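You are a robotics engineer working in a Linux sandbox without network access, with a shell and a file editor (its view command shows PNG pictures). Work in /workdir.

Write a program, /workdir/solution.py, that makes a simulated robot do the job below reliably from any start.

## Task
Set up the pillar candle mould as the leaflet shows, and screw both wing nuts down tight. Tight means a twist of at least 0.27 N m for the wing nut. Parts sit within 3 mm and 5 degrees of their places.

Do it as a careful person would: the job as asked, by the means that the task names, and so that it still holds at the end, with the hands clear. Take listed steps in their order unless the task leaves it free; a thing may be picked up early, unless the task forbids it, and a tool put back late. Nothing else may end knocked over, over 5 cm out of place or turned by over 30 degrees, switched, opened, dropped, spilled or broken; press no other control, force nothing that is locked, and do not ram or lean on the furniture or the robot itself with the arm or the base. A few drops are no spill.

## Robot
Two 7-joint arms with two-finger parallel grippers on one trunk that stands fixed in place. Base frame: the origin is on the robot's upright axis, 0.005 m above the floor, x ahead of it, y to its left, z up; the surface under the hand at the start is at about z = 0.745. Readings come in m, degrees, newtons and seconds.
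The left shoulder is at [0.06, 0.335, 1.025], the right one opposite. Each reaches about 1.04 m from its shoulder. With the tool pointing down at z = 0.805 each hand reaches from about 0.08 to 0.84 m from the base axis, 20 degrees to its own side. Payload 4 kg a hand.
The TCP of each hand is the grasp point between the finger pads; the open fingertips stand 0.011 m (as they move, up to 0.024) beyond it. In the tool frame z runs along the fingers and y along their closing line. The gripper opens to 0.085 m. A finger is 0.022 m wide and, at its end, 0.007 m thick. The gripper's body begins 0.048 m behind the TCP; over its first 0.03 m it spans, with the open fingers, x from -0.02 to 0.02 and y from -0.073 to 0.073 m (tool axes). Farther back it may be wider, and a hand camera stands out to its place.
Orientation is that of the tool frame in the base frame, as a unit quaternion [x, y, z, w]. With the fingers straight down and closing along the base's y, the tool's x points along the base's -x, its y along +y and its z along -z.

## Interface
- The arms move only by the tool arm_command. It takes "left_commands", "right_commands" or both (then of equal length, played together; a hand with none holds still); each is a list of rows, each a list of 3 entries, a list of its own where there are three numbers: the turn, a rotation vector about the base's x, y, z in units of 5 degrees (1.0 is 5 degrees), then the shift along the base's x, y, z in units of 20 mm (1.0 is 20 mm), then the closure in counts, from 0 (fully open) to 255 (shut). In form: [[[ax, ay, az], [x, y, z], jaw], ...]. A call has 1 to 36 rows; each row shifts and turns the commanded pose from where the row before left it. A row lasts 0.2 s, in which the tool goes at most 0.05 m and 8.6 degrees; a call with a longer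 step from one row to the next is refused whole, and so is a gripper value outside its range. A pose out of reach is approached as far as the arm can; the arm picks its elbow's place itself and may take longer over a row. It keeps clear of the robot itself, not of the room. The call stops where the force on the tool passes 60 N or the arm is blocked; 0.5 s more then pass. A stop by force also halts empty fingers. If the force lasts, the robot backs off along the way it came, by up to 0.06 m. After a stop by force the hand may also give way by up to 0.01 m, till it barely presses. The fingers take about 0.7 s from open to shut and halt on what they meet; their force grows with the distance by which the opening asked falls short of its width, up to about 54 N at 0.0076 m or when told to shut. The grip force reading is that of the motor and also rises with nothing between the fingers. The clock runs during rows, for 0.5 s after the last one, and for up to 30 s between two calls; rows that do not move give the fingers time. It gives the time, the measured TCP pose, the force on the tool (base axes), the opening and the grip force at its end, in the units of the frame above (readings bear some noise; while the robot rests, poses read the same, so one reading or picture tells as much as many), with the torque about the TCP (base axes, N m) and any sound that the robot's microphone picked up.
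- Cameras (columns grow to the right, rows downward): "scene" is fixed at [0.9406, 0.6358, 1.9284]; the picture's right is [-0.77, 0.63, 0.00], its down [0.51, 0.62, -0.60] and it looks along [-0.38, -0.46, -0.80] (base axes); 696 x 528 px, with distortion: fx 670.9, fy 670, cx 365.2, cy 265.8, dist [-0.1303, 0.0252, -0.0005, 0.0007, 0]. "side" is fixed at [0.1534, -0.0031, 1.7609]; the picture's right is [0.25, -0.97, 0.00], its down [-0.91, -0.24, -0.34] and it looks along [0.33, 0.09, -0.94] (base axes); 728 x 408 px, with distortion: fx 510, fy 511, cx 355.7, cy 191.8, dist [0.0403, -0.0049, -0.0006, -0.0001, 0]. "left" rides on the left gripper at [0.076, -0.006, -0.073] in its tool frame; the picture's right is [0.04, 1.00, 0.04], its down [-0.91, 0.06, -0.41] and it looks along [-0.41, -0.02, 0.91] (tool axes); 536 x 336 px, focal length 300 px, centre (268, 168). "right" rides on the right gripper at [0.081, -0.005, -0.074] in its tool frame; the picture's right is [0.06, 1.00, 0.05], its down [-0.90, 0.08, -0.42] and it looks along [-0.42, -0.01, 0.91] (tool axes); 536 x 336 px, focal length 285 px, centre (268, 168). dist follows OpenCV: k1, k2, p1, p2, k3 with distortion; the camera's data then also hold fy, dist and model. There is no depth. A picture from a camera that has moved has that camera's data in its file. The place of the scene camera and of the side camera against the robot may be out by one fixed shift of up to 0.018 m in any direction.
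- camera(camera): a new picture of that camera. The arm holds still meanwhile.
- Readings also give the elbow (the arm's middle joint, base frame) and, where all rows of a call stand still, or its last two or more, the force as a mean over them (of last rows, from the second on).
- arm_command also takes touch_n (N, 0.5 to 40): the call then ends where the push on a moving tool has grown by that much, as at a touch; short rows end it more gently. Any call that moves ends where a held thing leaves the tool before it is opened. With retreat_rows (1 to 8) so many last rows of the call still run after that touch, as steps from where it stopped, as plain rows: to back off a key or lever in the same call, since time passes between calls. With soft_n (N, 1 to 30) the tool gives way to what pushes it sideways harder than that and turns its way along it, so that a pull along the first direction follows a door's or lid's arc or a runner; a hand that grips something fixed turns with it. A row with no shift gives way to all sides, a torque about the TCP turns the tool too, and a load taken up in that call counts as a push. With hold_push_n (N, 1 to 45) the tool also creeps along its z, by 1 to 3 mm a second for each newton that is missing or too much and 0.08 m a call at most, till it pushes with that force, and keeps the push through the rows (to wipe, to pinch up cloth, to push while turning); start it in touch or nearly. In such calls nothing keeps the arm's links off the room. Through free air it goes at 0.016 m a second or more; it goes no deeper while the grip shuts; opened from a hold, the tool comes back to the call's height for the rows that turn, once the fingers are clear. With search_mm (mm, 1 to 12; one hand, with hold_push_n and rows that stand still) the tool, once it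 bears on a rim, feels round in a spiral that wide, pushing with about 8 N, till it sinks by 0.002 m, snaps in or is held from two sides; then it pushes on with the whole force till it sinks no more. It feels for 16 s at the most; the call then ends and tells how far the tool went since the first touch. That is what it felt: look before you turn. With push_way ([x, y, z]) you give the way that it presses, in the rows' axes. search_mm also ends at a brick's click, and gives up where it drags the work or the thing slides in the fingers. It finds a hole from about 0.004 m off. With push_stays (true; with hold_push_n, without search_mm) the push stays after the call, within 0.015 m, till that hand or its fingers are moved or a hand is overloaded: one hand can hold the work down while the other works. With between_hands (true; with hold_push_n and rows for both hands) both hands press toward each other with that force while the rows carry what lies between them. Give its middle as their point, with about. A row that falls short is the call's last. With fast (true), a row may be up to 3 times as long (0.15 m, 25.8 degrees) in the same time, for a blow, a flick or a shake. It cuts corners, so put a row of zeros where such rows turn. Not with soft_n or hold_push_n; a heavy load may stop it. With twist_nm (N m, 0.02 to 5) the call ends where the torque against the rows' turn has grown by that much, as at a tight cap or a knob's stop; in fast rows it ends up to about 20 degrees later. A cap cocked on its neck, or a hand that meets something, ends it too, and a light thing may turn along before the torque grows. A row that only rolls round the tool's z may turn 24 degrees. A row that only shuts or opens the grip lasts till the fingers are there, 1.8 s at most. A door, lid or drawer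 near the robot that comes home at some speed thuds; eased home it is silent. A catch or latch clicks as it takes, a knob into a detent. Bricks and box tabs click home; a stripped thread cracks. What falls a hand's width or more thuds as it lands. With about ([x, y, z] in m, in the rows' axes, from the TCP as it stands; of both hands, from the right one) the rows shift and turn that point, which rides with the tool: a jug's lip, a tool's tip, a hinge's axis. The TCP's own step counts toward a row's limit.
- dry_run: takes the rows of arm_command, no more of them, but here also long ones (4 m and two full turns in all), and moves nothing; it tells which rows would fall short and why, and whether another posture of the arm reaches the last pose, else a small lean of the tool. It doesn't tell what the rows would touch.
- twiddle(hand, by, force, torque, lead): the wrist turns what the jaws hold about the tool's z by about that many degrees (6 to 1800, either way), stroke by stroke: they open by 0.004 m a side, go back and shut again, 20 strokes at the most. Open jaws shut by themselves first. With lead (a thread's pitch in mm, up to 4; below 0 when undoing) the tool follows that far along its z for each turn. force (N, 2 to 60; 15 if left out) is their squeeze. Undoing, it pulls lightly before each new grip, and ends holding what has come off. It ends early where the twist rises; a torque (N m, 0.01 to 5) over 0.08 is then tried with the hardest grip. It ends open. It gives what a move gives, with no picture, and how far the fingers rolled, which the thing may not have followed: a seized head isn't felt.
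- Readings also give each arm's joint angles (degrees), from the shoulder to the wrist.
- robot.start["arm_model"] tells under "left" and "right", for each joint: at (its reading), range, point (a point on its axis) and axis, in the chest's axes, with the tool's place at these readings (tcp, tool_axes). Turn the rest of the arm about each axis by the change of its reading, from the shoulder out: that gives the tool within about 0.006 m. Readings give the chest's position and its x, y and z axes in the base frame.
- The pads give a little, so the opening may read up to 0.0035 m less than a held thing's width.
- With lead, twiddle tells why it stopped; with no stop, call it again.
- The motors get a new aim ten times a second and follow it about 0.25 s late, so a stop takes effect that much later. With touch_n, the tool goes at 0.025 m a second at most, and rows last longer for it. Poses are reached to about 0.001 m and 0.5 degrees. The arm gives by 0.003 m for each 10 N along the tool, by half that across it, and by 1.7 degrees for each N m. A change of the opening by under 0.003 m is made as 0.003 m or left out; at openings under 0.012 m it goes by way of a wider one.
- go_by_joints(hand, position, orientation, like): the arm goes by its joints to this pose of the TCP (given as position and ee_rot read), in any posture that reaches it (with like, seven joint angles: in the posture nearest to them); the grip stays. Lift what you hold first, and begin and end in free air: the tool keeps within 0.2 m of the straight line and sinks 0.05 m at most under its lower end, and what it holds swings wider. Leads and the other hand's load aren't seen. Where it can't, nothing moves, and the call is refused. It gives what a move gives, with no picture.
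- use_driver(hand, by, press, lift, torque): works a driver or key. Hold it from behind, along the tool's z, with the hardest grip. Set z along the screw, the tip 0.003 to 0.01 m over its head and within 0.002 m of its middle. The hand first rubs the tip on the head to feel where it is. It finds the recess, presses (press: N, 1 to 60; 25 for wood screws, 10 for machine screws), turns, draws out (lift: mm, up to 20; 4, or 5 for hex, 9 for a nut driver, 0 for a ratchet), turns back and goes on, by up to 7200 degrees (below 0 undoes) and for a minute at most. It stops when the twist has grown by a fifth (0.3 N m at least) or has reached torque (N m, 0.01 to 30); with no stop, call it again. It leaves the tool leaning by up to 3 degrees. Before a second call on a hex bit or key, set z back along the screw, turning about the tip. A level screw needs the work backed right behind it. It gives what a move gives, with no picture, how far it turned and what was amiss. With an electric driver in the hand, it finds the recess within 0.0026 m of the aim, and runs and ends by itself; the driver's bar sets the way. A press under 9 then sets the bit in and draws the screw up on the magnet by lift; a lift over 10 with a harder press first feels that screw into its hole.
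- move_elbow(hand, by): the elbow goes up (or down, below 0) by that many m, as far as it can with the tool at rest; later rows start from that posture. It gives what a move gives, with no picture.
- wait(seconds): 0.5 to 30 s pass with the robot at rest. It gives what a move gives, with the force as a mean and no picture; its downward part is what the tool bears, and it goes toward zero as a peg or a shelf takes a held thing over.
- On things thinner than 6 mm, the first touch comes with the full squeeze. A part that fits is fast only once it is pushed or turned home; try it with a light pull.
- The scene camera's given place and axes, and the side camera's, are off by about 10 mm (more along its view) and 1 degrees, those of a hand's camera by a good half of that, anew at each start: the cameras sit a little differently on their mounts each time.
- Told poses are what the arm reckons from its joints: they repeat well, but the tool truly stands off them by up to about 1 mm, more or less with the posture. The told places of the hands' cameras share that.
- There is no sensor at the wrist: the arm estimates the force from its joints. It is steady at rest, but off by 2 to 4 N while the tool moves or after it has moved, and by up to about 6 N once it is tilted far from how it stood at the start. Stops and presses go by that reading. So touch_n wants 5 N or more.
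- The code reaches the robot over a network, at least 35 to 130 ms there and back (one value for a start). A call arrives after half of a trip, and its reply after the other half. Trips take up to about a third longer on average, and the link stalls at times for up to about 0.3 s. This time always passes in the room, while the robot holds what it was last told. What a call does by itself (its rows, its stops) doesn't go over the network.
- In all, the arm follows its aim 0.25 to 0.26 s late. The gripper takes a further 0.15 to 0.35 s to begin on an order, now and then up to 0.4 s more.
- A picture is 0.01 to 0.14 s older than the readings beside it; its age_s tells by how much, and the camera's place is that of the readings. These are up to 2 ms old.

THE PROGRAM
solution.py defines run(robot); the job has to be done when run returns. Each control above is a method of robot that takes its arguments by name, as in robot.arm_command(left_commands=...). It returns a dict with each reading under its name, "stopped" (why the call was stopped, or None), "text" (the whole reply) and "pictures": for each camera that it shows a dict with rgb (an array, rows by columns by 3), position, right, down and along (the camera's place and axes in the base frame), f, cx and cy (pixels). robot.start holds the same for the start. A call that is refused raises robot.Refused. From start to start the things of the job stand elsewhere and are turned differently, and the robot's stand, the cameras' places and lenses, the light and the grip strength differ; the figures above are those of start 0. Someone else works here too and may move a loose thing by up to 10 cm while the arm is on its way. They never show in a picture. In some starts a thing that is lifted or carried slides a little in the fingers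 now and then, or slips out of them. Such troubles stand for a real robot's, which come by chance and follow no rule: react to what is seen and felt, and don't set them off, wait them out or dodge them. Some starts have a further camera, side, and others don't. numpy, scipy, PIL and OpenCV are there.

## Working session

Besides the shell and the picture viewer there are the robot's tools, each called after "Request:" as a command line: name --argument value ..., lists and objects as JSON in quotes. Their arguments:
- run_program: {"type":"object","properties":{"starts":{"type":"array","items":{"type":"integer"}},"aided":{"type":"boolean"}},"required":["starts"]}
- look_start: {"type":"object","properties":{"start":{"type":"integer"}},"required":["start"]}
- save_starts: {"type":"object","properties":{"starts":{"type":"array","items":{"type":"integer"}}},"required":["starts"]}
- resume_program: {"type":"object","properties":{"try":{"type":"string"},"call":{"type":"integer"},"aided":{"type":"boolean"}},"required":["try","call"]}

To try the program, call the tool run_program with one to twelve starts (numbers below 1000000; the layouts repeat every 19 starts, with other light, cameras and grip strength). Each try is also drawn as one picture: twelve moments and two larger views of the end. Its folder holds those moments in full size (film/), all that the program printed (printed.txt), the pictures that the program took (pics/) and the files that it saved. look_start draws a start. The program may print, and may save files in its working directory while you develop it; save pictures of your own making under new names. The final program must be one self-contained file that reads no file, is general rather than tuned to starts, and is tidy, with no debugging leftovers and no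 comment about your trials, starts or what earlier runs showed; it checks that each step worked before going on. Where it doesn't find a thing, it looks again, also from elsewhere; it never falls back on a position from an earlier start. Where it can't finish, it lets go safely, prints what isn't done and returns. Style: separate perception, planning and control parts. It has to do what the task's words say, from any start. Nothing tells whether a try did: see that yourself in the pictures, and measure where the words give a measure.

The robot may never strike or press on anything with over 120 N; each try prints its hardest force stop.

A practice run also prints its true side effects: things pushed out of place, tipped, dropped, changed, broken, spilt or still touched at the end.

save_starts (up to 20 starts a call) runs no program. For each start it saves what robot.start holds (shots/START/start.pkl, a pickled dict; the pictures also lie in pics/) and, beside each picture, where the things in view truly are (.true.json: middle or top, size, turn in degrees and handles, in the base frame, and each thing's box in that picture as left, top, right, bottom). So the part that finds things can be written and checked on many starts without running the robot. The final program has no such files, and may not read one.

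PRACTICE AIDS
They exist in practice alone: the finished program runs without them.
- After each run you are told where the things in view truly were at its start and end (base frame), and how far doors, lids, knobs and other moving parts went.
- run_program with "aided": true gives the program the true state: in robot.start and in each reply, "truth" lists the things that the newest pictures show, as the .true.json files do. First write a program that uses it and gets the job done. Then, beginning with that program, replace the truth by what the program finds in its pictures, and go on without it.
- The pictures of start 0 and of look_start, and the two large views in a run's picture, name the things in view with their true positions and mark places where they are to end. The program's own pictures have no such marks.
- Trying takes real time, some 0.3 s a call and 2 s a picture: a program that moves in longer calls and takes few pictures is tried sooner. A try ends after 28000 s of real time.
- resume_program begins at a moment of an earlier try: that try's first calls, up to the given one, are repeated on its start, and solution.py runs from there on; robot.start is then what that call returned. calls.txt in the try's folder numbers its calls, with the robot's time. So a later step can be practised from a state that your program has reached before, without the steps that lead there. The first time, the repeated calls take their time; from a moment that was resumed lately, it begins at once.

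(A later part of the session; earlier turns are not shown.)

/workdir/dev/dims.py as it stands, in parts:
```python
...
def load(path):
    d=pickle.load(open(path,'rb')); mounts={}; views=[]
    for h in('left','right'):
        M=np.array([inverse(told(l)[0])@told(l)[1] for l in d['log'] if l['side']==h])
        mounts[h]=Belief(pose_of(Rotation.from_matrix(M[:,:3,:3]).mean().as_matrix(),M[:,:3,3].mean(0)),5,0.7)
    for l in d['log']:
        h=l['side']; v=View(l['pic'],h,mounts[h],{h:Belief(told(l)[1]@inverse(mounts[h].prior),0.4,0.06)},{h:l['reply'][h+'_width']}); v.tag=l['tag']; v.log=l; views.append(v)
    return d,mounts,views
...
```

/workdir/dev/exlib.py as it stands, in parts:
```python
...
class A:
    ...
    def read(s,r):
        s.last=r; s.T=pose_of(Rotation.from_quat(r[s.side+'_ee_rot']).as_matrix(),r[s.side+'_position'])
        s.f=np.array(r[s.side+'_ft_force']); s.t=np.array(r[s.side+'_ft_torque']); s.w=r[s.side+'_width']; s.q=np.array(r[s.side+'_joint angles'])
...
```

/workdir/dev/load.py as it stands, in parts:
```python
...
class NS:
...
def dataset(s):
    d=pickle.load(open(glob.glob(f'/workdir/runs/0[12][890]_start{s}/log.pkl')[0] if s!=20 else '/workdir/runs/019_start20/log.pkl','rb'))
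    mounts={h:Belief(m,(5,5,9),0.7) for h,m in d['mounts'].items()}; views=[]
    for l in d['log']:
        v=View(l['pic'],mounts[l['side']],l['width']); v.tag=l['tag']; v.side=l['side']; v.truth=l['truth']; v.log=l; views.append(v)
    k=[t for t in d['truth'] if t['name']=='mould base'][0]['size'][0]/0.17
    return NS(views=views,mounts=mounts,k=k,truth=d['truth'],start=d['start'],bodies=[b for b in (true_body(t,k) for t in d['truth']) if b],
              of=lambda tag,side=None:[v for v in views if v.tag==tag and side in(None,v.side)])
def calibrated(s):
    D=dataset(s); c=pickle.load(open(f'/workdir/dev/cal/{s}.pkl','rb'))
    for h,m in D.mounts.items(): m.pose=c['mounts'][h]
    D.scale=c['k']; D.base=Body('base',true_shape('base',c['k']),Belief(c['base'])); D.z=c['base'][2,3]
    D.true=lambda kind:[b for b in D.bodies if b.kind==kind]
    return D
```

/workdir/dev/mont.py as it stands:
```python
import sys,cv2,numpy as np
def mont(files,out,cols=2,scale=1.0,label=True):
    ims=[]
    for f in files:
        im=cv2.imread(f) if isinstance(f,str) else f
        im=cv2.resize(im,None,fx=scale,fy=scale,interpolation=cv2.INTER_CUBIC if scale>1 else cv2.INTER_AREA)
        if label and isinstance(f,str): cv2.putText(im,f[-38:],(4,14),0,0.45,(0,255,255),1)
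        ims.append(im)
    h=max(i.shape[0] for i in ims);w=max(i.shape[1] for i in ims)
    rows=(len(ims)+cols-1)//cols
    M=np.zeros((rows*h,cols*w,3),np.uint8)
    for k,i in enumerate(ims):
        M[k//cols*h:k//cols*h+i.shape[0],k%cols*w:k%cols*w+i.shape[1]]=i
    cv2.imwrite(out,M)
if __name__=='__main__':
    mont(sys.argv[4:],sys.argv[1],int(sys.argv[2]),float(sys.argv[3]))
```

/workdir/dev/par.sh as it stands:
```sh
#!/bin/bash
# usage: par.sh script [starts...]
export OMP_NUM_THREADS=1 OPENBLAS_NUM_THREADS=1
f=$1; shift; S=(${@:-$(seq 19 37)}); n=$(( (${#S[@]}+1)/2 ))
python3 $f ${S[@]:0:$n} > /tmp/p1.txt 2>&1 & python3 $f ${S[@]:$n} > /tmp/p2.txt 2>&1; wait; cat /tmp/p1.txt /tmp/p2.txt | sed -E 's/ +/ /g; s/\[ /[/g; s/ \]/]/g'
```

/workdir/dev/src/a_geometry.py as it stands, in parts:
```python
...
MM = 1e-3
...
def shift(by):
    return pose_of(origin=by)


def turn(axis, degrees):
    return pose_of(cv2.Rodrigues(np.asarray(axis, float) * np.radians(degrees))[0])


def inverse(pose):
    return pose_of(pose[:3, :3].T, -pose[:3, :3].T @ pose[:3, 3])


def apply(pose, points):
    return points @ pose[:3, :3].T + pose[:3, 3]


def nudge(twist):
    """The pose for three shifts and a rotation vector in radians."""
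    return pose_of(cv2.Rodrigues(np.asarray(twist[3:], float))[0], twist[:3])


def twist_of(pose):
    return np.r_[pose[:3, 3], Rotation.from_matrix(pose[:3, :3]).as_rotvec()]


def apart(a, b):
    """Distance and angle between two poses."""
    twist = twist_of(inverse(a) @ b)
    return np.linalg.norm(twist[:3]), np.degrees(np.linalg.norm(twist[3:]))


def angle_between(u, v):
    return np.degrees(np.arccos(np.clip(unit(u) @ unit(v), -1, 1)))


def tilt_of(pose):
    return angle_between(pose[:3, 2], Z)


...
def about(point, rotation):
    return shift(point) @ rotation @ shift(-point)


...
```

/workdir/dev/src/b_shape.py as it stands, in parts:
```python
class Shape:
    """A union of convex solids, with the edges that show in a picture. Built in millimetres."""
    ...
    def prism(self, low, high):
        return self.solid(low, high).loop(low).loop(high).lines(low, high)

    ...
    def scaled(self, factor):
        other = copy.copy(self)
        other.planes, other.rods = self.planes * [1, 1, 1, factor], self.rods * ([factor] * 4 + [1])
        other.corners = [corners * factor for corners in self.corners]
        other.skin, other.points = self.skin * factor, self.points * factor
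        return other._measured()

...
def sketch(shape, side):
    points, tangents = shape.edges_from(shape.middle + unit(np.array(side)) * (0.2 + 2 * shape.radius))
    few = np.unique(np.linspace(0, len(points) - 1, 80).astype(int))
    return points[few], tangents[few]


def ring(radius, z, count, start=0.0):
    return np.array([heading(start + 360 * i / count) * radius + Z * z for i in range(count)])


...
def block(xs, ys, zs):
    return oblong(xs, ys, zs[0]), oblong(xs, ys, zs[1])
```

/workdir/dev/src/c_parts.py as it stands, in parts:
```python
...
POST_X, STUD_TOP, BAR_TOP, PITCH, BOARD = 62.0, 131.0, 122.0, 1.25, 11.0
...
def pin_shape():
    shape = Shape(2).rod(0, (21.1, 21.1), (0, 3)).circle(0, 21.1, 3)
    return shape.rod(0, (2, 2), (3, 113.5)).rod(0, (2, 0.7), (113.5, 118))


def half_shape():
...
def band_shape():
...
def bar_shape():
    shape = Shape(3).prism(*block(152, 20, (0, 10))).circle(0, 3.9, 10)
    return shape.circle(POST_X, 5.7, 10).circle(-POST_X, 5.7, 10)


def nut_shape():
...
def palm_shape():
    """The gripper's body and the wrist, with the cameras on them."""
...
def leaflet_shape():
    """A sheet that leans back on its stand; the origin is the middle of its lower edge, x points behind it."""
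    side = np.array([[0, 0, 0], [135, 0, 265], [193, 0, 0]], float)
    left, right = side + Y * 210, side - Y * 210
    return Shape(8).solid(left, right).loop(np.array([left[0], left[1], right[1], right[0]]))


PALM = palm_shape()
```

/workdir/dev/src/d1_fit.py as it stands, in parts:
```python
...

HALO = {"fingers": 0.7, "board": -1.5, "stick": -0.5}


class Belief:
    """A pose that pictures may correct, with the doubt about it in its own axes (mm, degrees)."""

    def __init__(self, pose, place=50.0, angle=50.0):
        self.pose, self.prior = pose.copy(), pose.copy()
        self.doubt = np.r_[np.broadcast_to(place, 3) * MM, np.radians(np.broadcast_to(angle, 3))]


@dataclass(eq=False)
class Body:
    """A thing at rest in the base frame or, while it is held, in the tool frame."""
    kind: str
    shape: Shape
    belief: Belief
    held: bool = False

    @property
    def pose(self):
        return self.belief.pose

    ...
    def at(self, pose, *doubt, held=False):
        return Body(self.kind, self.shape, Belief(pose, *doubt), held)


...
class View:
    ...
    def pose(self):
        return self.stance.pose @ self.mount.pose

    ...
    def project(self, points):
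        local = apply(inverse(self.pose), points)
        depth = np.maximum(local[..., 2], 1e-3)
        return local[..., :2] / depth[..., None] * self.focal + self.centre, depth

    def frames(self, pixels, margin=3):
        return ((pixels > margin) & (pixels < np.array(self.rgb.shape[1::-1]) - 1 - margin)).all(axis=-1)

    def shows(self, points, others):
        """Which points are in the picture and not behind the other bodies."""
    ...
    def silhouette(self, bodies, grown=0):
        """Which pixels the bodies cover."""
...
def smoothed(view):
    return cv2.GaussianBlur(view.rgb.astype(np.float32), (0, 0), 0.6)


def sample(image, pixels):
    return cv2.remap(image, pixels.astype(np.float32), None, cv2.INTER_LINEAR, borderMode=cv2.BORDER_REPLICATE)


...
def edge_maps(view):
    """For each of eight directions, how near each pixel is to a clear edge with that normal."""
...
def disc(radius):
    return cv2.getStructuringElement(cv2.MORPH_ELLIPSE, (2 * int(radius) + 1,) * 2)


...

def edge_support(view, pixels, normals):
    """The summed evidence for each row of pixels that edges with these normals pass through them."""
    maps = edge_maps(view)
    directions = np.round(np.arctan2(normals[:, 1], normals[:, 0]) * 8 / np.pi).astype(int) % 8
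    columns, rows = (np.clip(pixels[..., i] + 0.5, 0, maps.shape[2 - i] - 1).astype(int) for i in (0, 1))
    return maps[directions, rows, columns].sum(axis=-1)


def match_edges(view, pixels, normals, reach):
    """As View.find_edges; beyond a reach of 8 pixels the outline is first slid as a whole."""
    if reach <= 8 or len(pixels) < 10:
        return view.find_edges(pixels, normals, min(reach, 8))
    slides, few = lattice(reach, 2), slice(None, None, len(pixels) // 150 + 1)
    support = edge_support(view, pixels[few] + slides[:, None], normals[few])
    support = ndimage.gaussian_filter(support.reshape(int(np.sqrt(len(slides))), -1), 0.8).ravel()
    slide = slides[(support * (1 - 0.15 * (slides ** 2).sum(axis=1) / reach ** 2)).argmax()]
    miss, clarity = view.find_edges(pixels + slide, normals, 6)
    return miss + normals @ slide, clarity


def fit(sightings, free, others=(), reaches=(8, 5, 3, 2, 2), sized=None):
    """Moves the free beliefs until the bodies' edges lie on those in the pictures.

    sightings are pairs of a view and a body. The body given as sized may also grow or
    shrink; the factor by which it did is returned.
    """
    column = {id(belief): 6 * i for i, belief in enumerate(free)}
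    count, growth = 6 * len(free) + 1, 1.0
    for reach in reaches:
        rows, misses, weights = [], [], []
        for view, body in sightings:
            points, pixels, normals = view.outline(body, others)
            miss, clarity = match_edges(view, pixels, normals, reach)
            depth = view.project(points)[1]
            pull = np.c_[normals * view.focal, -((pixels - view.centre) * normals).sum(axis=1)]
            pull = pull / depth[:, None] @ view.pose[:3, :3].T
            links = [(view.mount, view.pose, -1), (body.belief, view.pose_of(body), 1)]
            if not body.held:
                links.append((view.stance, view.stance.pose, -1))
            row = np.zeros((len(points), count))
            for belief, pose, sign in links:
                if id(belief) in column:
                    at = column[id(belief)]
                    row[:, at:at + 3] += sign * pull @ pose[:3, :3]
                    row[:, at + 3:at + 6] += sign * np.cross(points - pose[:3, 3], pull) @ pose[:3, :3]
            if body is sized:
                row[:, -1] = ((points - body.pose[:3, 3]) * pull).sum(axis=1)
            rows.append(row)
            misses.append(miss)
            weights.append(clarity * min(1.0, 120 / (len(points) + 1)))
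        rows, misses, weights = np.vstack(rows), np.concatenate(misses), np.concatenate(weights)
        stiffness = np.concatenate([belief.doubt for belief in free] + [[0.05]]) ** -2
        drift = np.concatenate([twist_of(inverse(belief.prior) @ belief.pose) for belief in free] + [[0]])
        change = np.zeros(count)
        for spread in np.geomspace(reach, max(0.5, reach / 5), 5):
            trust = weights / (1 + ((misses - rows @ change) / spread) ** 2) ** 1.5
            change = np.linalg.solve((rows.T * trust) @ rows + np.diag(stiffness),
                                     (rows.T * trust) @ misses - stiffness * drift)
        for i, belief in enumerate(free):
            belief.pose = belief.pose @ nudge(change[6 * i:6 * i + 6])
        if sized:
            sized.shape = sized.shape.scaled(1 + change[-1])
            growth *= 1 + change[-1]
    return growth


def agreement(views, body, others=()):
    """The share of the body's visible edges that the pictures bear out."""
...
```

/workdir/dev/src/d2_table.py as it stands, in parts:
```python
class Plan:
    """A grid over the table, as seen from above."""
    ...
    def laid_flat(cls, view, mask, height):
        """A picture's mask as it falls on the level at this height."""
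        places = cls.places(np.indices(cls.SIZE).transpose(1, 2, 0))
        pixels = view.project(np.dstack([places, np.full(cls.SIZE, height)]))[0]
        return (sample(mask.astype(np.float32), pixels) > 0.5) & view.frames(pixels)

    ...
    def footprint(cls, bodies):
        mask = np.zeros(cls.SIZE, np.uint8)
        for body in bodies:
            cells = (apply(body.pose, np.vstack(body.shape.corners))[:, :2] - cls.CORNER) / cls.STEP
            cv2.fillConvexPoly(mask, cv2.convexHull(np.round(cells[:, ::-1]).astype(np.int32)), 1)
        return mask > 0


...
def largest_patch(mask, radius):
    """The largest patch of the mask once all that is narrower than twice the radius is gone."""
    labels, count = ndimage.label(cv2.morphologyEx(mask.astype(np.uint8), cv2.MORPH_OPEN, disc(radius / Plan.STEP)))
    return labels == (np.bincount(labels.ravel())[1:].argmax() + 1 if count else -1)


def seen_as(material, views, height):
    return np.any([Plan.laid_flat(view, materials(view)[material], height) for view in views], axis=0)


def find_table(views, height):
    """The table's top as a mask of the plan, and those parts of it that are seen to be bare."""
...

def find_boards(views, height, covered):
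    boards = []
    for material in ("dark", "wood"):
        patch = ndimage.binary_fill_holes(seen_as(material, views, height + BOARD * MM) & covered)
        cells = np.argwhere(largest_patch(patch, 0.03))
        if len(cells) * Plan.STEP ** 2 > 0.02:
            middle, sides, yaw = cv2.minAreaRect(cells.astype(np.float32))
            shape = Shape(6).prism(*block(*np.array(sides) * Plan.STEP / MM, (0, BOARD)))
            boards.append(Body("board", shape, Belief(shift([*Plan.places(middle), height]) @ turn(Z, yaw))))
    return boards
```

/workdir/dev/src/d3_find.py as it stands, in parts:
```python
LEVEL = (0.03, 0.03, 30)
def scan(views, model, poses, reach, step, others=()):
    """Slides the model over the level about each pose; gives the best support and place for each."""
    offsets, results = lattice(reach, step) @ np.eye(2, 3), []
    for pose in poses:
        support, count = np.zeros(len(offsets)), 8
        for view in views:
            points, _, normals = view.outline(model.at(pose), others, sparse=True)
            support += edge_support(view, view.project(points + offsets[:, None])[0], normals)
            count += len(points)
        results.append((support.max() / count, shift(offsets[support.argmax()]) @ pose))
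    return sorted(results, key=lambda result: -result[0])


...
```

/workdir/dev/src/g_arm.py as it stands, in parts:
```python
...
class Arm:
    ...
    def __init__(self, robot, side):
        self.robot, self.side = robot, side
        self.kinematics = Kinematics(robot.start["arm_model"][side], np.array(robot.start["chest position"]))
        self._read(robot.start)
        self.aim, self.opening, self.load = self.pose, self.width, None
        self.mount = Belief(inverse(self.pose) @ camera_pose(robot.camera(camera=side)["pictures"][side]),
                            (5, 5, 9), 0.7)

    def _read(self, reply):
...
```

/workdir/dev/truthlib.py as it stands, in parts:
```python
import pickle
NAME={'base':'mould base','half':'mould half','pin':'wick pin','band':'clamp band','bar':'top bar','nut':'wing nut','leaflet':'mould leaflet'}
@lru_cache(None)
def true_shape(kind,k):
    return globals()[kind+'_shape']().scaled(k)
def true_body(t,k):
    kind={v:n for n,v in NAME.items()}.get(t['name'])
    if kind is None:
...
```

View /workdir/view/a.png

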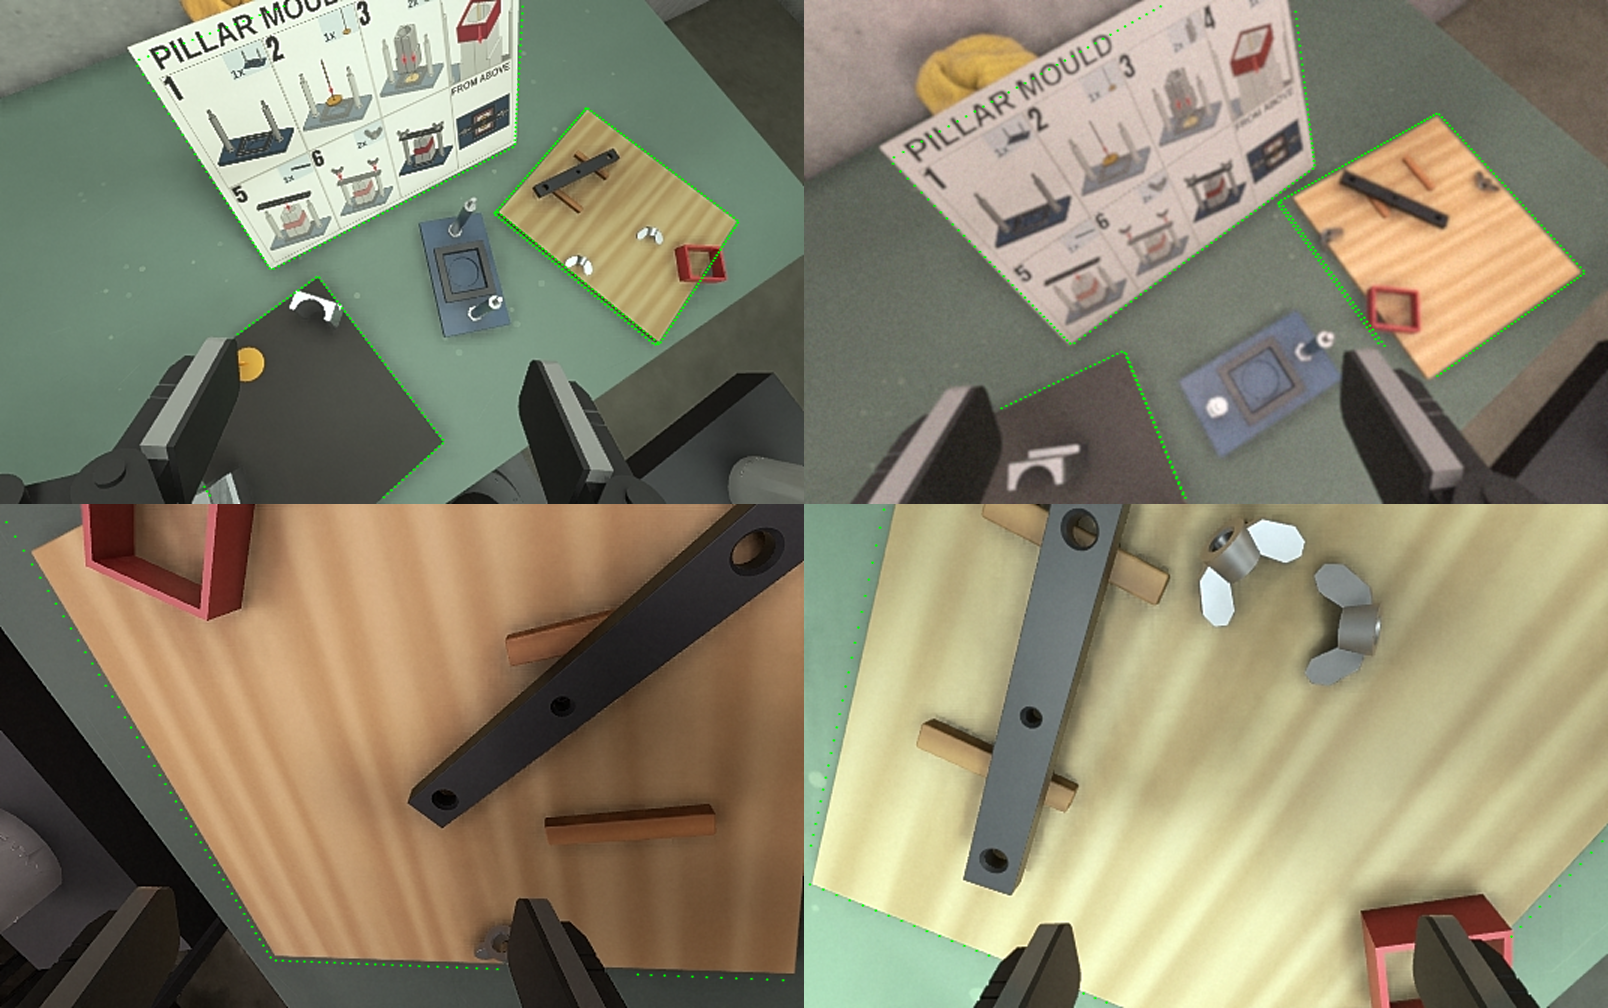

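```bash
cd /workdir && python3 - <<'EOF'
p='/workdir/dev/src/d1_fit.py'; s=open(p).read()
a=s.index('class Belief'); b=s.index('@dataclass(eq=False)\nclass Body')
s=s[:a]+'''class Belief:
    """A pose that pictures may correct, with the doubt about it (mm, degrees) in the axes that it is given in."""

    def __init__(self, pose, place=50.0, angle=50.0):
        self.pose = self.prior = pose
        self.place, self.angle = place, angle

    def doubt(self):
        return np.r_[np.broadcast_to(self.place, 3) * MM, np.radians(np.broadcast_to(self.angle, 3))]

    def drift(self):
        return np.r_[self.pose[:3, 3] - self.prior[:3, 3], twist_of(self.pose @ inverse(self.prior))[3:]]

    def correct(self, twist):
        self.pose = about(self.pose[:3, 3], nudge(twist)) @ self.pose


'''+s[b:]
s=s.replace('''                    at = column[id(belief)]
                    row[:, at:at + 3] += sign * pull @ pose[:3, :3]
                    row[:, at + 3:at + 6] += sign * np.cross(points - pose[:3, 3], pull) @ pose[:3, :3]''','''                    axes = pose[:3, :3] @ belief.pose[:3, :3].T
                    row[:, column[belief]] = sign * np.c_[pull @ axes, np.cross(points - pose[:3, 3], pull) @ axes]''')
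s=s.replace("if id(belief) in column:","if belief in column:").replace("column = {id(belief): 6 * i for i, belief in enumerate(free)}","column = {belief: slice(6 * i, 6 * i + 6) for i, belief in enumerate(free)}")
s=s.replace("[belief.doubt for belief in free]","[belief.doubt() for belief in free]").replace("[twist_of(inverse(belief.prior) @ belief.pose) for belief in free]","[belief.drift() for belief in free]")
s=s.replace('''        for i, belief in enumerate(free):
            belief.pose = belief.pose @ nudge(change[6 * i:6 * i + 6])''','''        for belief in free:
            belief.correct(change[column[belief]])''')
s=s.replace('"stick": -0.5','"sticks": -0.5')
open(p,'w').write(s)

p='/workdir/dev/src/c_parts.py'; s=open(p).read()
s=s.replace("[135, 0, 265]","[123, 0, 265]")
s=s.replace('''PALM = palm_shape()
''','''def sticks_shape():
    """The two sticks on the wooden board that keep the bar off it."""
    return Shape(3).prism(*block((36, 44), 60, (0, 9))).prism(*block((-44, -36), 60, (0, 9)))


PALM = palm_shape()


@dataclass
class Hold:
    """Two opposite faces to grip: the point between them, the closing line and their distance (mm).

    The fingertips reach past the point by one of the depths and stand aside by one of the offsets, best first.
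    """
    point: tuple
    closing: np.ndarray
    width: float
    depths: tuple
    offsets: tuple = (0,)
    cost: float = 0.0


@dataclass
class Kind:
    """One kind of part: how it may lie, how it is held, and its seats on the base with the way down into them."""
    name: str
    shape: Shape
    lies: list
    holds: list
    seats: list
    entry: float
    symmetries: list
    squeeze: float = 10 * MM
    slack: float = 0.0

    def resting(self, attitude):
        """The pose in this attitude with the middle over the origin and the lowest point on its level."""
        return shift(-np.r_[apply(attitude, self.shape.middle)[:2], apply(attitude, self.shape.skin)[:, 2].min()]) @ attitude

    def body(self, pose, *doubt):
        return Body(self.name, self.shape, Belief(pose, *doubt))


def make_kit(scale):
    """The parts in the order of the leaflet."""
    def seat(x, z, yaw=0):
        return turn(Z, yaw) @ shift(np.array([x, 0, z]) * mm)

    mm, upright = scale * MM, np.eye(4)
    any_yaw = [turn(Z, yaw) for yaw in range(0, 360, 30)]
    any_side = [upright, turn(X, 180), turn(Y, 180), turn(Z, 180)]
    kinds = [
        Kind("pin", pin_shape().scaled(scale), [upright, turn(X, 100)],
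             [Hold((0, 0, 92), X, 4, (14, 6, 3)), Hold((0, 0, 60), X, 4, (10, 6), cost=1)],
             [seat(0, 8)], 12 * mm, any_yaw),
        Kind("half", half_shape().scaled(scale),
             [upright, turn(Y, -90), turn(Y, 93), turn(X, 90), turn(X, -90), turn(X, 180)],
             [Hold((12.5, 0, 80), Y, 50, (14, 8)), Hold((11, 0, 80), X, 22, (14, 22), (0, 14, -14), cost=3)],
             [seat(0.3, 12), seat(0.3, 12, 180)], 8 * mm, [upright]),
        Kind("band", band_shape().scaled(scale), [upright, turn(X, 90), turn(Y, 90)],
             [Hold((0, 0, 11), Y, 57.2, (5, 0), (0, 8, -8)), Hold((0, 0, 11), X, 51.2, (5, 0), (0, 8, -8), cost=0.5)],
             [seat(0, 56.8)], 55 * mm, any_side, squeeze=5 * MM),
        Kind("bar", bar_shape().scaled(scale), [upright, turn(X, 90)],
             [Hold((x, 0, 5), Y, 20, (3.8, 2), cost=abs(x) / 15) for x in (0, 14, -14, 37, -37)]
             + [Hold((0, 0, 5), Z, 10, (3.8, 0), cost=3)],
             [seat(0, 112)], 19 * mm, any_side, slack=35),
        Kind("nut", nut_shape().scaled(scale), [upright, turn(X, 114), turn(X, 95), turn(X, 135)],
             [Hold((0, 0, 16), X, 39, (10, 6, 3.5, 2), (0, 4, -4, 7, -7))],
             [seat(POST_X, BAR_TOP), seat(POST_X, BAR_TOP, 180)], 9 * mm, [upright, turn(Z, 180)], slack=20)]
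    return {kind.name: kind for kind in kinds}
''')
open(p,'w').write(s)

p='/workdir/dev/src/d2_table.py'; s=open(p).read()
a=s.index('def find_boards')
s=s[:a]+'''def rectangle_of(patch):
    """Middle, sides and yaw of the rectangle on which most of the patch's rim lies."""
    def profiles(yaw):
        local = (rim - middle) @ turn(Z, yaw)[:2, :2]
        return np.array([ndimage.gaussian_filter1d(np.histogram(along, 500, (-0.25, 0.25))[0] * 1.0, 1.5)
                         for along in local.T])

    rim = Plan.places(np.argwhere(patch & ~ndimage.binary_erosion(patch)))
    middle = rim.mean(axis=0)
    yaw = max(np.arange(-45, 45, 0.25), key=lambda angle: (profiles(angle) ** 2).sum())
    ends = (profiles(yaw).reshape(2, 2, 250).argmax(axis=2) + [-250, 1]) * MM
    return middle + turn(Z, yaw)[:2, :2] @ ends.mean(axis=1), np.ptp(ends, axis=1), yaw


def find_board(material, views, height, covered):
    patch = largest_patch(ndimage.binary_fill_holes(seen_as(material, views, height + BOARD * MM) & covered), 0.02)
    if patch.sum() * Plan.STEP ** 2 < 0.02:
        return None
    middle, sides, yaw = rectangle_of(patch)
    return Body("board", Shape(6).prism(*block(*sides / MM, (0, BOARD))), Belief(shift([*middle, height]) @ turn(Z, yaw)))


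'''
open(p,'w').write(s)
EOF
sed -i 's/Belief(m,(5,5,9),0.7)/Belief(m,7,0.7)/' dev/load.py; python3 - <<'EOF'
p='/workdir/dev/src/g_arm.py'; s=open(p).read()
s=s.replace(''',
                            (5, 5, 9), 0.7)''',', 7, 0.7)'); open(p,'w').write(s)
EOF
cat >> dev/src/d3_find.py <<'EOF'
def find_fixture(views, model, poses, reach, step, others):
    """A thing that stands level within reach of one of the poses, and how well the pictures bear it out."""
    body = model.at(scan(views, model, poses, reach, step, others)[0][1], (50, 50, 0.5), LEVEL)
    fit([(view, body) for view in views], [body.belief], others, reaches=(6, 4, 3, 2))
    return body, agreement(views, body, others)


def find_leaflet(views, base):
    poses = [shift(base.pose[:3, 3] + [ahead, aside, 0]) @ turn(Z, yaw)
             for ahead in (0.14, 0.26) for aside in (-0.12, 0, 0.12) for yaw in np.arange(-15, 15.1, 1.5)]
    return find_fixture(views, Body("leaflet", leaflet_shape(), None), poses, 0.061, 0.004, [base])


def find_sticks(views, board, scale, others):
    poses = [board.pose @ shift(Z * BOARD * MM) @ turn(Z, yaw) for yaw in (0, 90)]
    return find_fixture(views, Body("sticks", sticks_shape().scaled(scale), None), poses, 0.14, 0.002, others)


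@lru_cache(maxsize=10)
def oddities(view, height):
    """The pixels that stand out from what surrounds them."""
    image = smoothed(view)
    span = int(0.035 * view.focal / (view.pose[2, 3] - height)) * 2 + 1
    ground = cv2.medianBlur(image.astype(np.uint8), min(span, 151)).astype(np.float32)
    odd = np.linalg.norm(image - ground, axis=2) > 10 + 0.1 * np.linalg.norm(ground, axis=2)
    return cv2.morphologyEx(odd.astype(np.uint8), cv2.MORPH_OPEN, disc(1)) > 0


def unexplained(views, height, above, known):
    """For each cell of the plan, the share of the views in which something unknown shows so far above the table."""
    odd, seen = np.zeros(Plan.SIZE), np.zeros(Plan.SIZE)
    for view in views:
        unknown = ~view.silhouette(known, 3) & ~view.silhouette([view.fingers], 6)
        flat = Plan.laid_flat(view, oddities(view, height) & unknown, height + above)
        near = cv2.blur(flat.astype(np.float32), (int((0.03 + above) / Plan.STEP),) * 2) > 0.08
        odd += near
        seen += near | Plan.laid_flat(view, unknown, height + above)
    return odd / np.maximum(seen, 1)


def refine(kind, pose, views, others, reaches=(5, 3, 2, 2)):
    """The part as fitted from this pose, and how well the pictures bear it out."""
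    body = kind.body(pose, (20, 20, 3), 15)
    fit([(view, body) for view in views], [body.belief], others, reaches)
    return agreement(views, body, others), body


def search(kind, lies, views, scene, others, region):
    """Candidates for a part whose middle is over the region of the plan, as (agreement, body), best first."""
    tile, model, rough = 0.04, kind.body(None), []
    for rest in map(kind.resting, lies):
        above = apply(rest, kind.shape.middle)[2] + BOARD * MM / 2
        places = Plan.places(np.argwhere(region & (unexplained(views, scene.height, above, others) > 0.55)))
        radius = np.linalg.norm(apply(rest, kind.shape.skin)[:, :2], axis=1).max()
        period = min([apart(same, np.eye(4))[1] for same in kind.symmetries[1:]
                      if tilt_of(rest @ same @ inverse(rest)) < 1], default=360)
        for place in np.unique(np.round(places / tile), axis=0) * tile:
            middle = np.r_[place, scene.height + above]
            near = sorted((view for view in views if view.shows(middle + ring(tile / 2, 0, 4), [view.fingers]).all()),
                          key=lambda view: np.linalg.norm(view.pose[:3, 3] - middle))[:2]
            for ground in {scene.ground(middle + corner) for corner in ring(tile, 0, 8)} if near else ():
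                poses = [shift([*place, ground]) @ turn(Z, yaw) @ rest
                         for yaw in np.arange(0, period, np.degrees(6 * MM / radius))]
                rough += scan(near, model, poses, tile / 2 + MM, 2 * MM, others)[:2]
    rough = sorted(rough, key=lambda result: -result[0])[:16]
    return sorted((refine(kind, pose, views, others) for _, pose in rough), key=lambda result: -result[0])


EOF
cat > /tmp/t.py <<'EOF'
exec(open('/workdir/dev/load.py').read())
for s in map(int,sys.argv[1:]):
    D=calibrated(s); V=D.of('survey'); top,bare=find_table(V,D.z); B=[find_board(m,V,D.z,top&~bare) for m in('dark','wood')]; o=[]
    c=lambda b:apply(b.pose,b.shape.corners[0][:4])[:,:2]
    o=[round(min(cKDTree(c(b)).query(c(t))[0].max() for b in B)/MM) for t in D.true('board')]
    t0=time.time(); lf,ag=find_leaflet(V,D.base); txt=f'{s} {o} leaf {ag:.2f} {np.linalg.norm(lf.middle-D.true("leaflet")[0].middle)/MM:.0f} {time.time()-t0:.0f}s'
    onb=Plan.footprint(B); scene=NS(height=D.z,ground=lambda p:D.z+0.011*Plan.at(onb,p)); kit=make_kit(D.scale); known=[D.base,lf]
    if os.environ.get('B'): V=D.of('board')
    for name in ('band','bar','half','half','pin','sticks','nut','nut'):
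        t0=time.time()
        if name=='sticks':
            st,ag=find_sticks(V,B[1],D.scale,known); known.append(st); txt+=f' | st {ag:.2f}'; continue
        K=kit[name]; C=search(K,K.lies if name=='nut' else K.lies[:1],V,scene,known,top&~Plan.footprint([lf]))
        if not C: txt+=f' | {name} none'; continue
        e=lambda b:min(np.linalg.norm(b.middle-t.middle) for t in D.true(name))/MM
        wrong=max([a for a,b in C if e(b)>15],default=0)
        txt+=f' | {name} {C[0][0]:.2f}/{wrong:.2f} {e(C[0][1]):.0f} {time.time()-t0:.0f}s'; known.append(C[0][1])
    print(txt.replace('0.','.'),flush=True)
EOF
time dev/par.sh /tmp/t.py
```

```text
Still running in the background as job /tmp/bash_jobs.1000/39da04465b11 (pid 3716).
```

```bash
cat /tmp/p1.txt /tmp/p2.txt; kill -- -$(cat /tmp/bash_jobs.1000/39da04465b11/pid)
```

```text
19 [4, 3] leaf .86 2 1s | band .75/.55 1 16s | bar .80/.70 6 30s | half .81/.58 2 20s | half .79/.44 1 19s | pin .91/.47 3 2s | st .67 | nut .81/.60 1 56s | nut .78/.60 3 57s
20 [2, 2] leaf .75 2 1s | band .75/.60 0 14s | bar .86/.86 3 26s | half .84/.66 1 17s | half .75/.66 4 16s | pin .93/.65 1 2s | st .38 | nut .80/.70 1 52s | nut .80/.79 1 52s
21 [4, 3] leaf .75 1 1s | band .75/.55 2 15s | bar .86/.78 2 28s | half .84/.41 1 19s | half .74/.41 1 18s | pin .84/.71 2 2s | st .33 | nut .92/.92 142 54s | nut .86/.86 108 56s
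29 [3, 5] leaf .62 2 2s | band .76/.57 1 13s | bar .78/.59 5 25s | half .79/.78 1 18s | half .81/.78 1 17s | pin .92/.65 2 2s | st .78 | nut .69/.69 496 48s | nut .65/.65 463 48s
30 [1, 4] leaf .74 2 1s | band .84/.84 442 12s | bar .79/.75 1 26s | half .72/.72 204 14s | half .68/.61 1 15s | pin .93/.73 1 1s | st .42 | nut .78/.64 1 52s | nut .75/.64 5 50s
31 [4, 5] leaf .78 1 1s | band .78/.65 2 15s | bar .89/.78 1 29s | half .78/.40 2 16s | half .77/.46 3 15s | pin .91/.45 2 2s | st .77 | nut .81/.61 2 55s | nut .76/.61 1 53s
```

```bash
cd /workdir && cat > /tmp/t2.py <<'EOF'
exec(open('/workdir/dev/load.py').read())
ims=[]
for s in (21,29,30):
    D=calibrated(s); V=D.of('survey'); lf,ag=find_leaflet(V,D.base); top,bare=find_table(V,D.z)
    for v in (V[1],V[0]):
        im=np.ascontiguousarray(v.rgb[...,::-1]); m=oddities(v,D.z)&~v.silhouette([D.base,lf],3)&~v.silhouette([v.fingers],6); im[m]=im[m]//2+np.uint8([127,0,127]); ims.append(im)
    u=unexplained(V,D.z,0.012,[D.base,lf]); im=np.dstack([top*80,u*200,(u>.55)*255]).astype('u1')[::-1,::-1]; ims.append(cv2.resize(im,(536,256),interpolation=cv2.INTER_AREA))
mont(ims,'/workdir/view/a.png',3)
EOF
python3 /tmp/t2.py
```

```text
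(no output)
```

View /workdir/view/a.png

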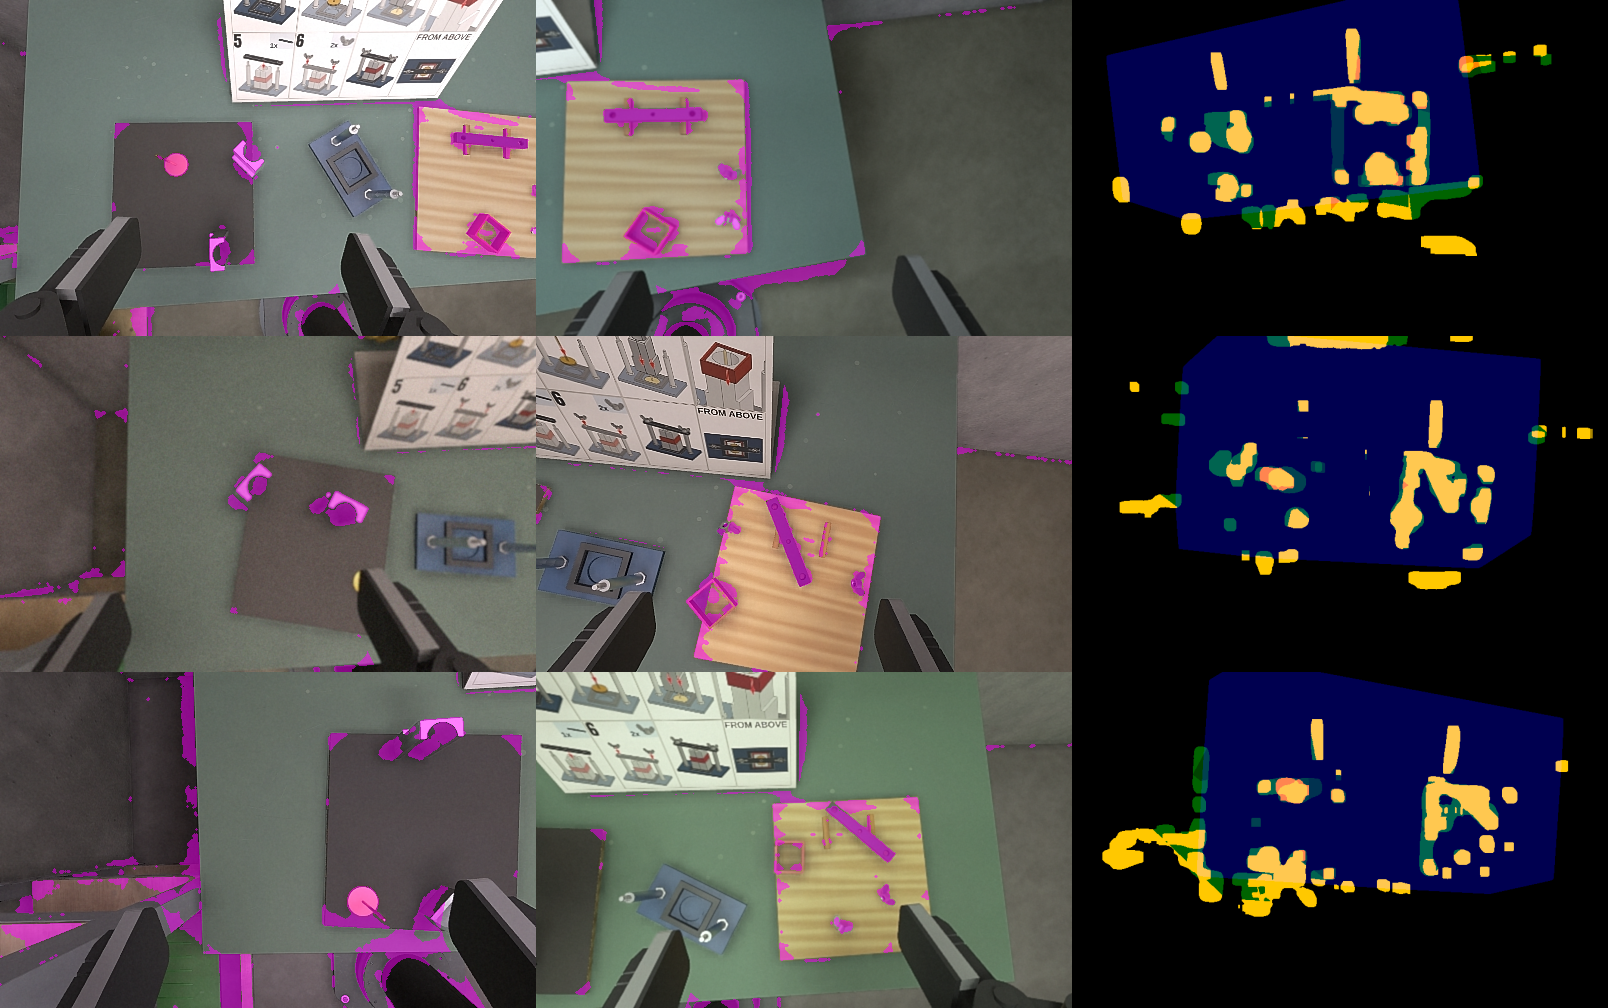

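```bash
cd /workdir && python3 - <<'EOF'
p='/workdir/dev/src/d1_fit.py'; s=open(p).read()
a=s.index('def edge_support'); b=s.index('def match_edges')
s=s[:a]+'''def edge_support(view, columns, rows, normals):
    """The evidence that edges with these normals pass through the pixels, summed along the last axis."""
    maps = edge_maps(view)
    _, height, width = maps.shape
    layers = np.round(np.arctan2(normals[:, 1], normals[:, 0]) * 8 / np.pi).astype(np.int32) % 8
    columns, rows = (np.clip(at + 0.5, 0, size - 1).astype(np.int32) for at, size in ((columns, width), (rows, height)))
    return maps.take((layers * height + rows) * width + columns).sum(axis=-1)


'''+s[b:]
s=s.replace("edge_support(view, pixels[few] + slides[:, None], normals[few])","edge_support(view, *(pixels[few].T[:, None] + slides.T[..., None]), normals[few])")
open(p,'w').write(s)
p='/workdir/dev/src/b_shape.py'; s=open(p).read()
s=s.replace("len(points) - 1, 80)","len(points) - 1, 60)"); open(p,'w').write(s)
p='/workdir/dev/src/c_parts.py'; s=open(p).read()
a=s.index('def sticks_shape'); b=s.index('PALM = ')
s=s[:a]+'''def stick_shape():
    """One of the two sticks on the wooden board that keep the bar off it."""
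    return Shape(3).prism(*block(8, 60, (0, 9)))


'''+s[b:]; open(p,'w').write(s)
p='/workdir/dev/src/d3_find.py'; s=open(p).read()
s=s.replace('''            support += edge_support(view, view.project(points + offsets[:, None])[0], normals)
''','''            lens = np.r_[np.c_[np.eye(2) * view.focal, view.centre], [Z]] @ view.pose[:3, :3].T
            u, v, depth = ((lens @ (points - view.pose[:3, 3]).T).astype(np.float32)[:, None]
                           + (lens @ offsets.T).astype(np.float32)[..., None])
            support += edge_support(view, u / depth, v / depth, normals)
''')
a=s.index('def find_sticks'); b=s.index('@lru_cache(maxsize=10)\ndef oddities')
s=s[:a]+'''def find_stick(views, board, others):
    poses = [board.pose @ shift(Z * BOARD * MM) @ turn(Z, yaw) for yaw in (0, 90)]
    return find_fixture(views, Body("stick", stick_shape(), None), poses, 0.14, 0.002, others)


'''+s[b:]
open(p,'w').write(s)
EOF
cat > /tmp/t2.py <<'EOF'
exec(open('/workdir/dev/load.py').read())
ims=[]
for s in range(19,38):
    D=calibrated(s); t=[t for t in D.truth if t['name']=='mould clamp board'][0]; B=true_body(t,1)
    g=np.stack(np.meshgrid(np.arange(-80,80,.5),np.arange(135,25,-.5),[t['size'][2]/MM]),-1)[:,:,0]*MM
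    P=apply(B.pose,g); v=max(D.of('bar')+D.of('board','right'),key=lambda v:v.frames(v.project(P)[0]).mean()-0.1*angle_between(v.pose[:3,3]-P.mean((0,1)),Z)/10)
    im=sample(v.rgb[...,::-1],v.project(P)[0]).copy()
    for x in (-40,40): cv2.rectangle(im,(160+2*x-8,60),(160+2*x+8,180),(0,255,0))
    cv2.putText(im,f"{s} k{D.k:.2f} {t['size']}",(2,215),0,.42,(255,0,0)); ims.append(im)
mont(ims,'/workdir/view/a.png',5)
EOF
python3 /tmp/t2.py
```

```text
(no output)
```

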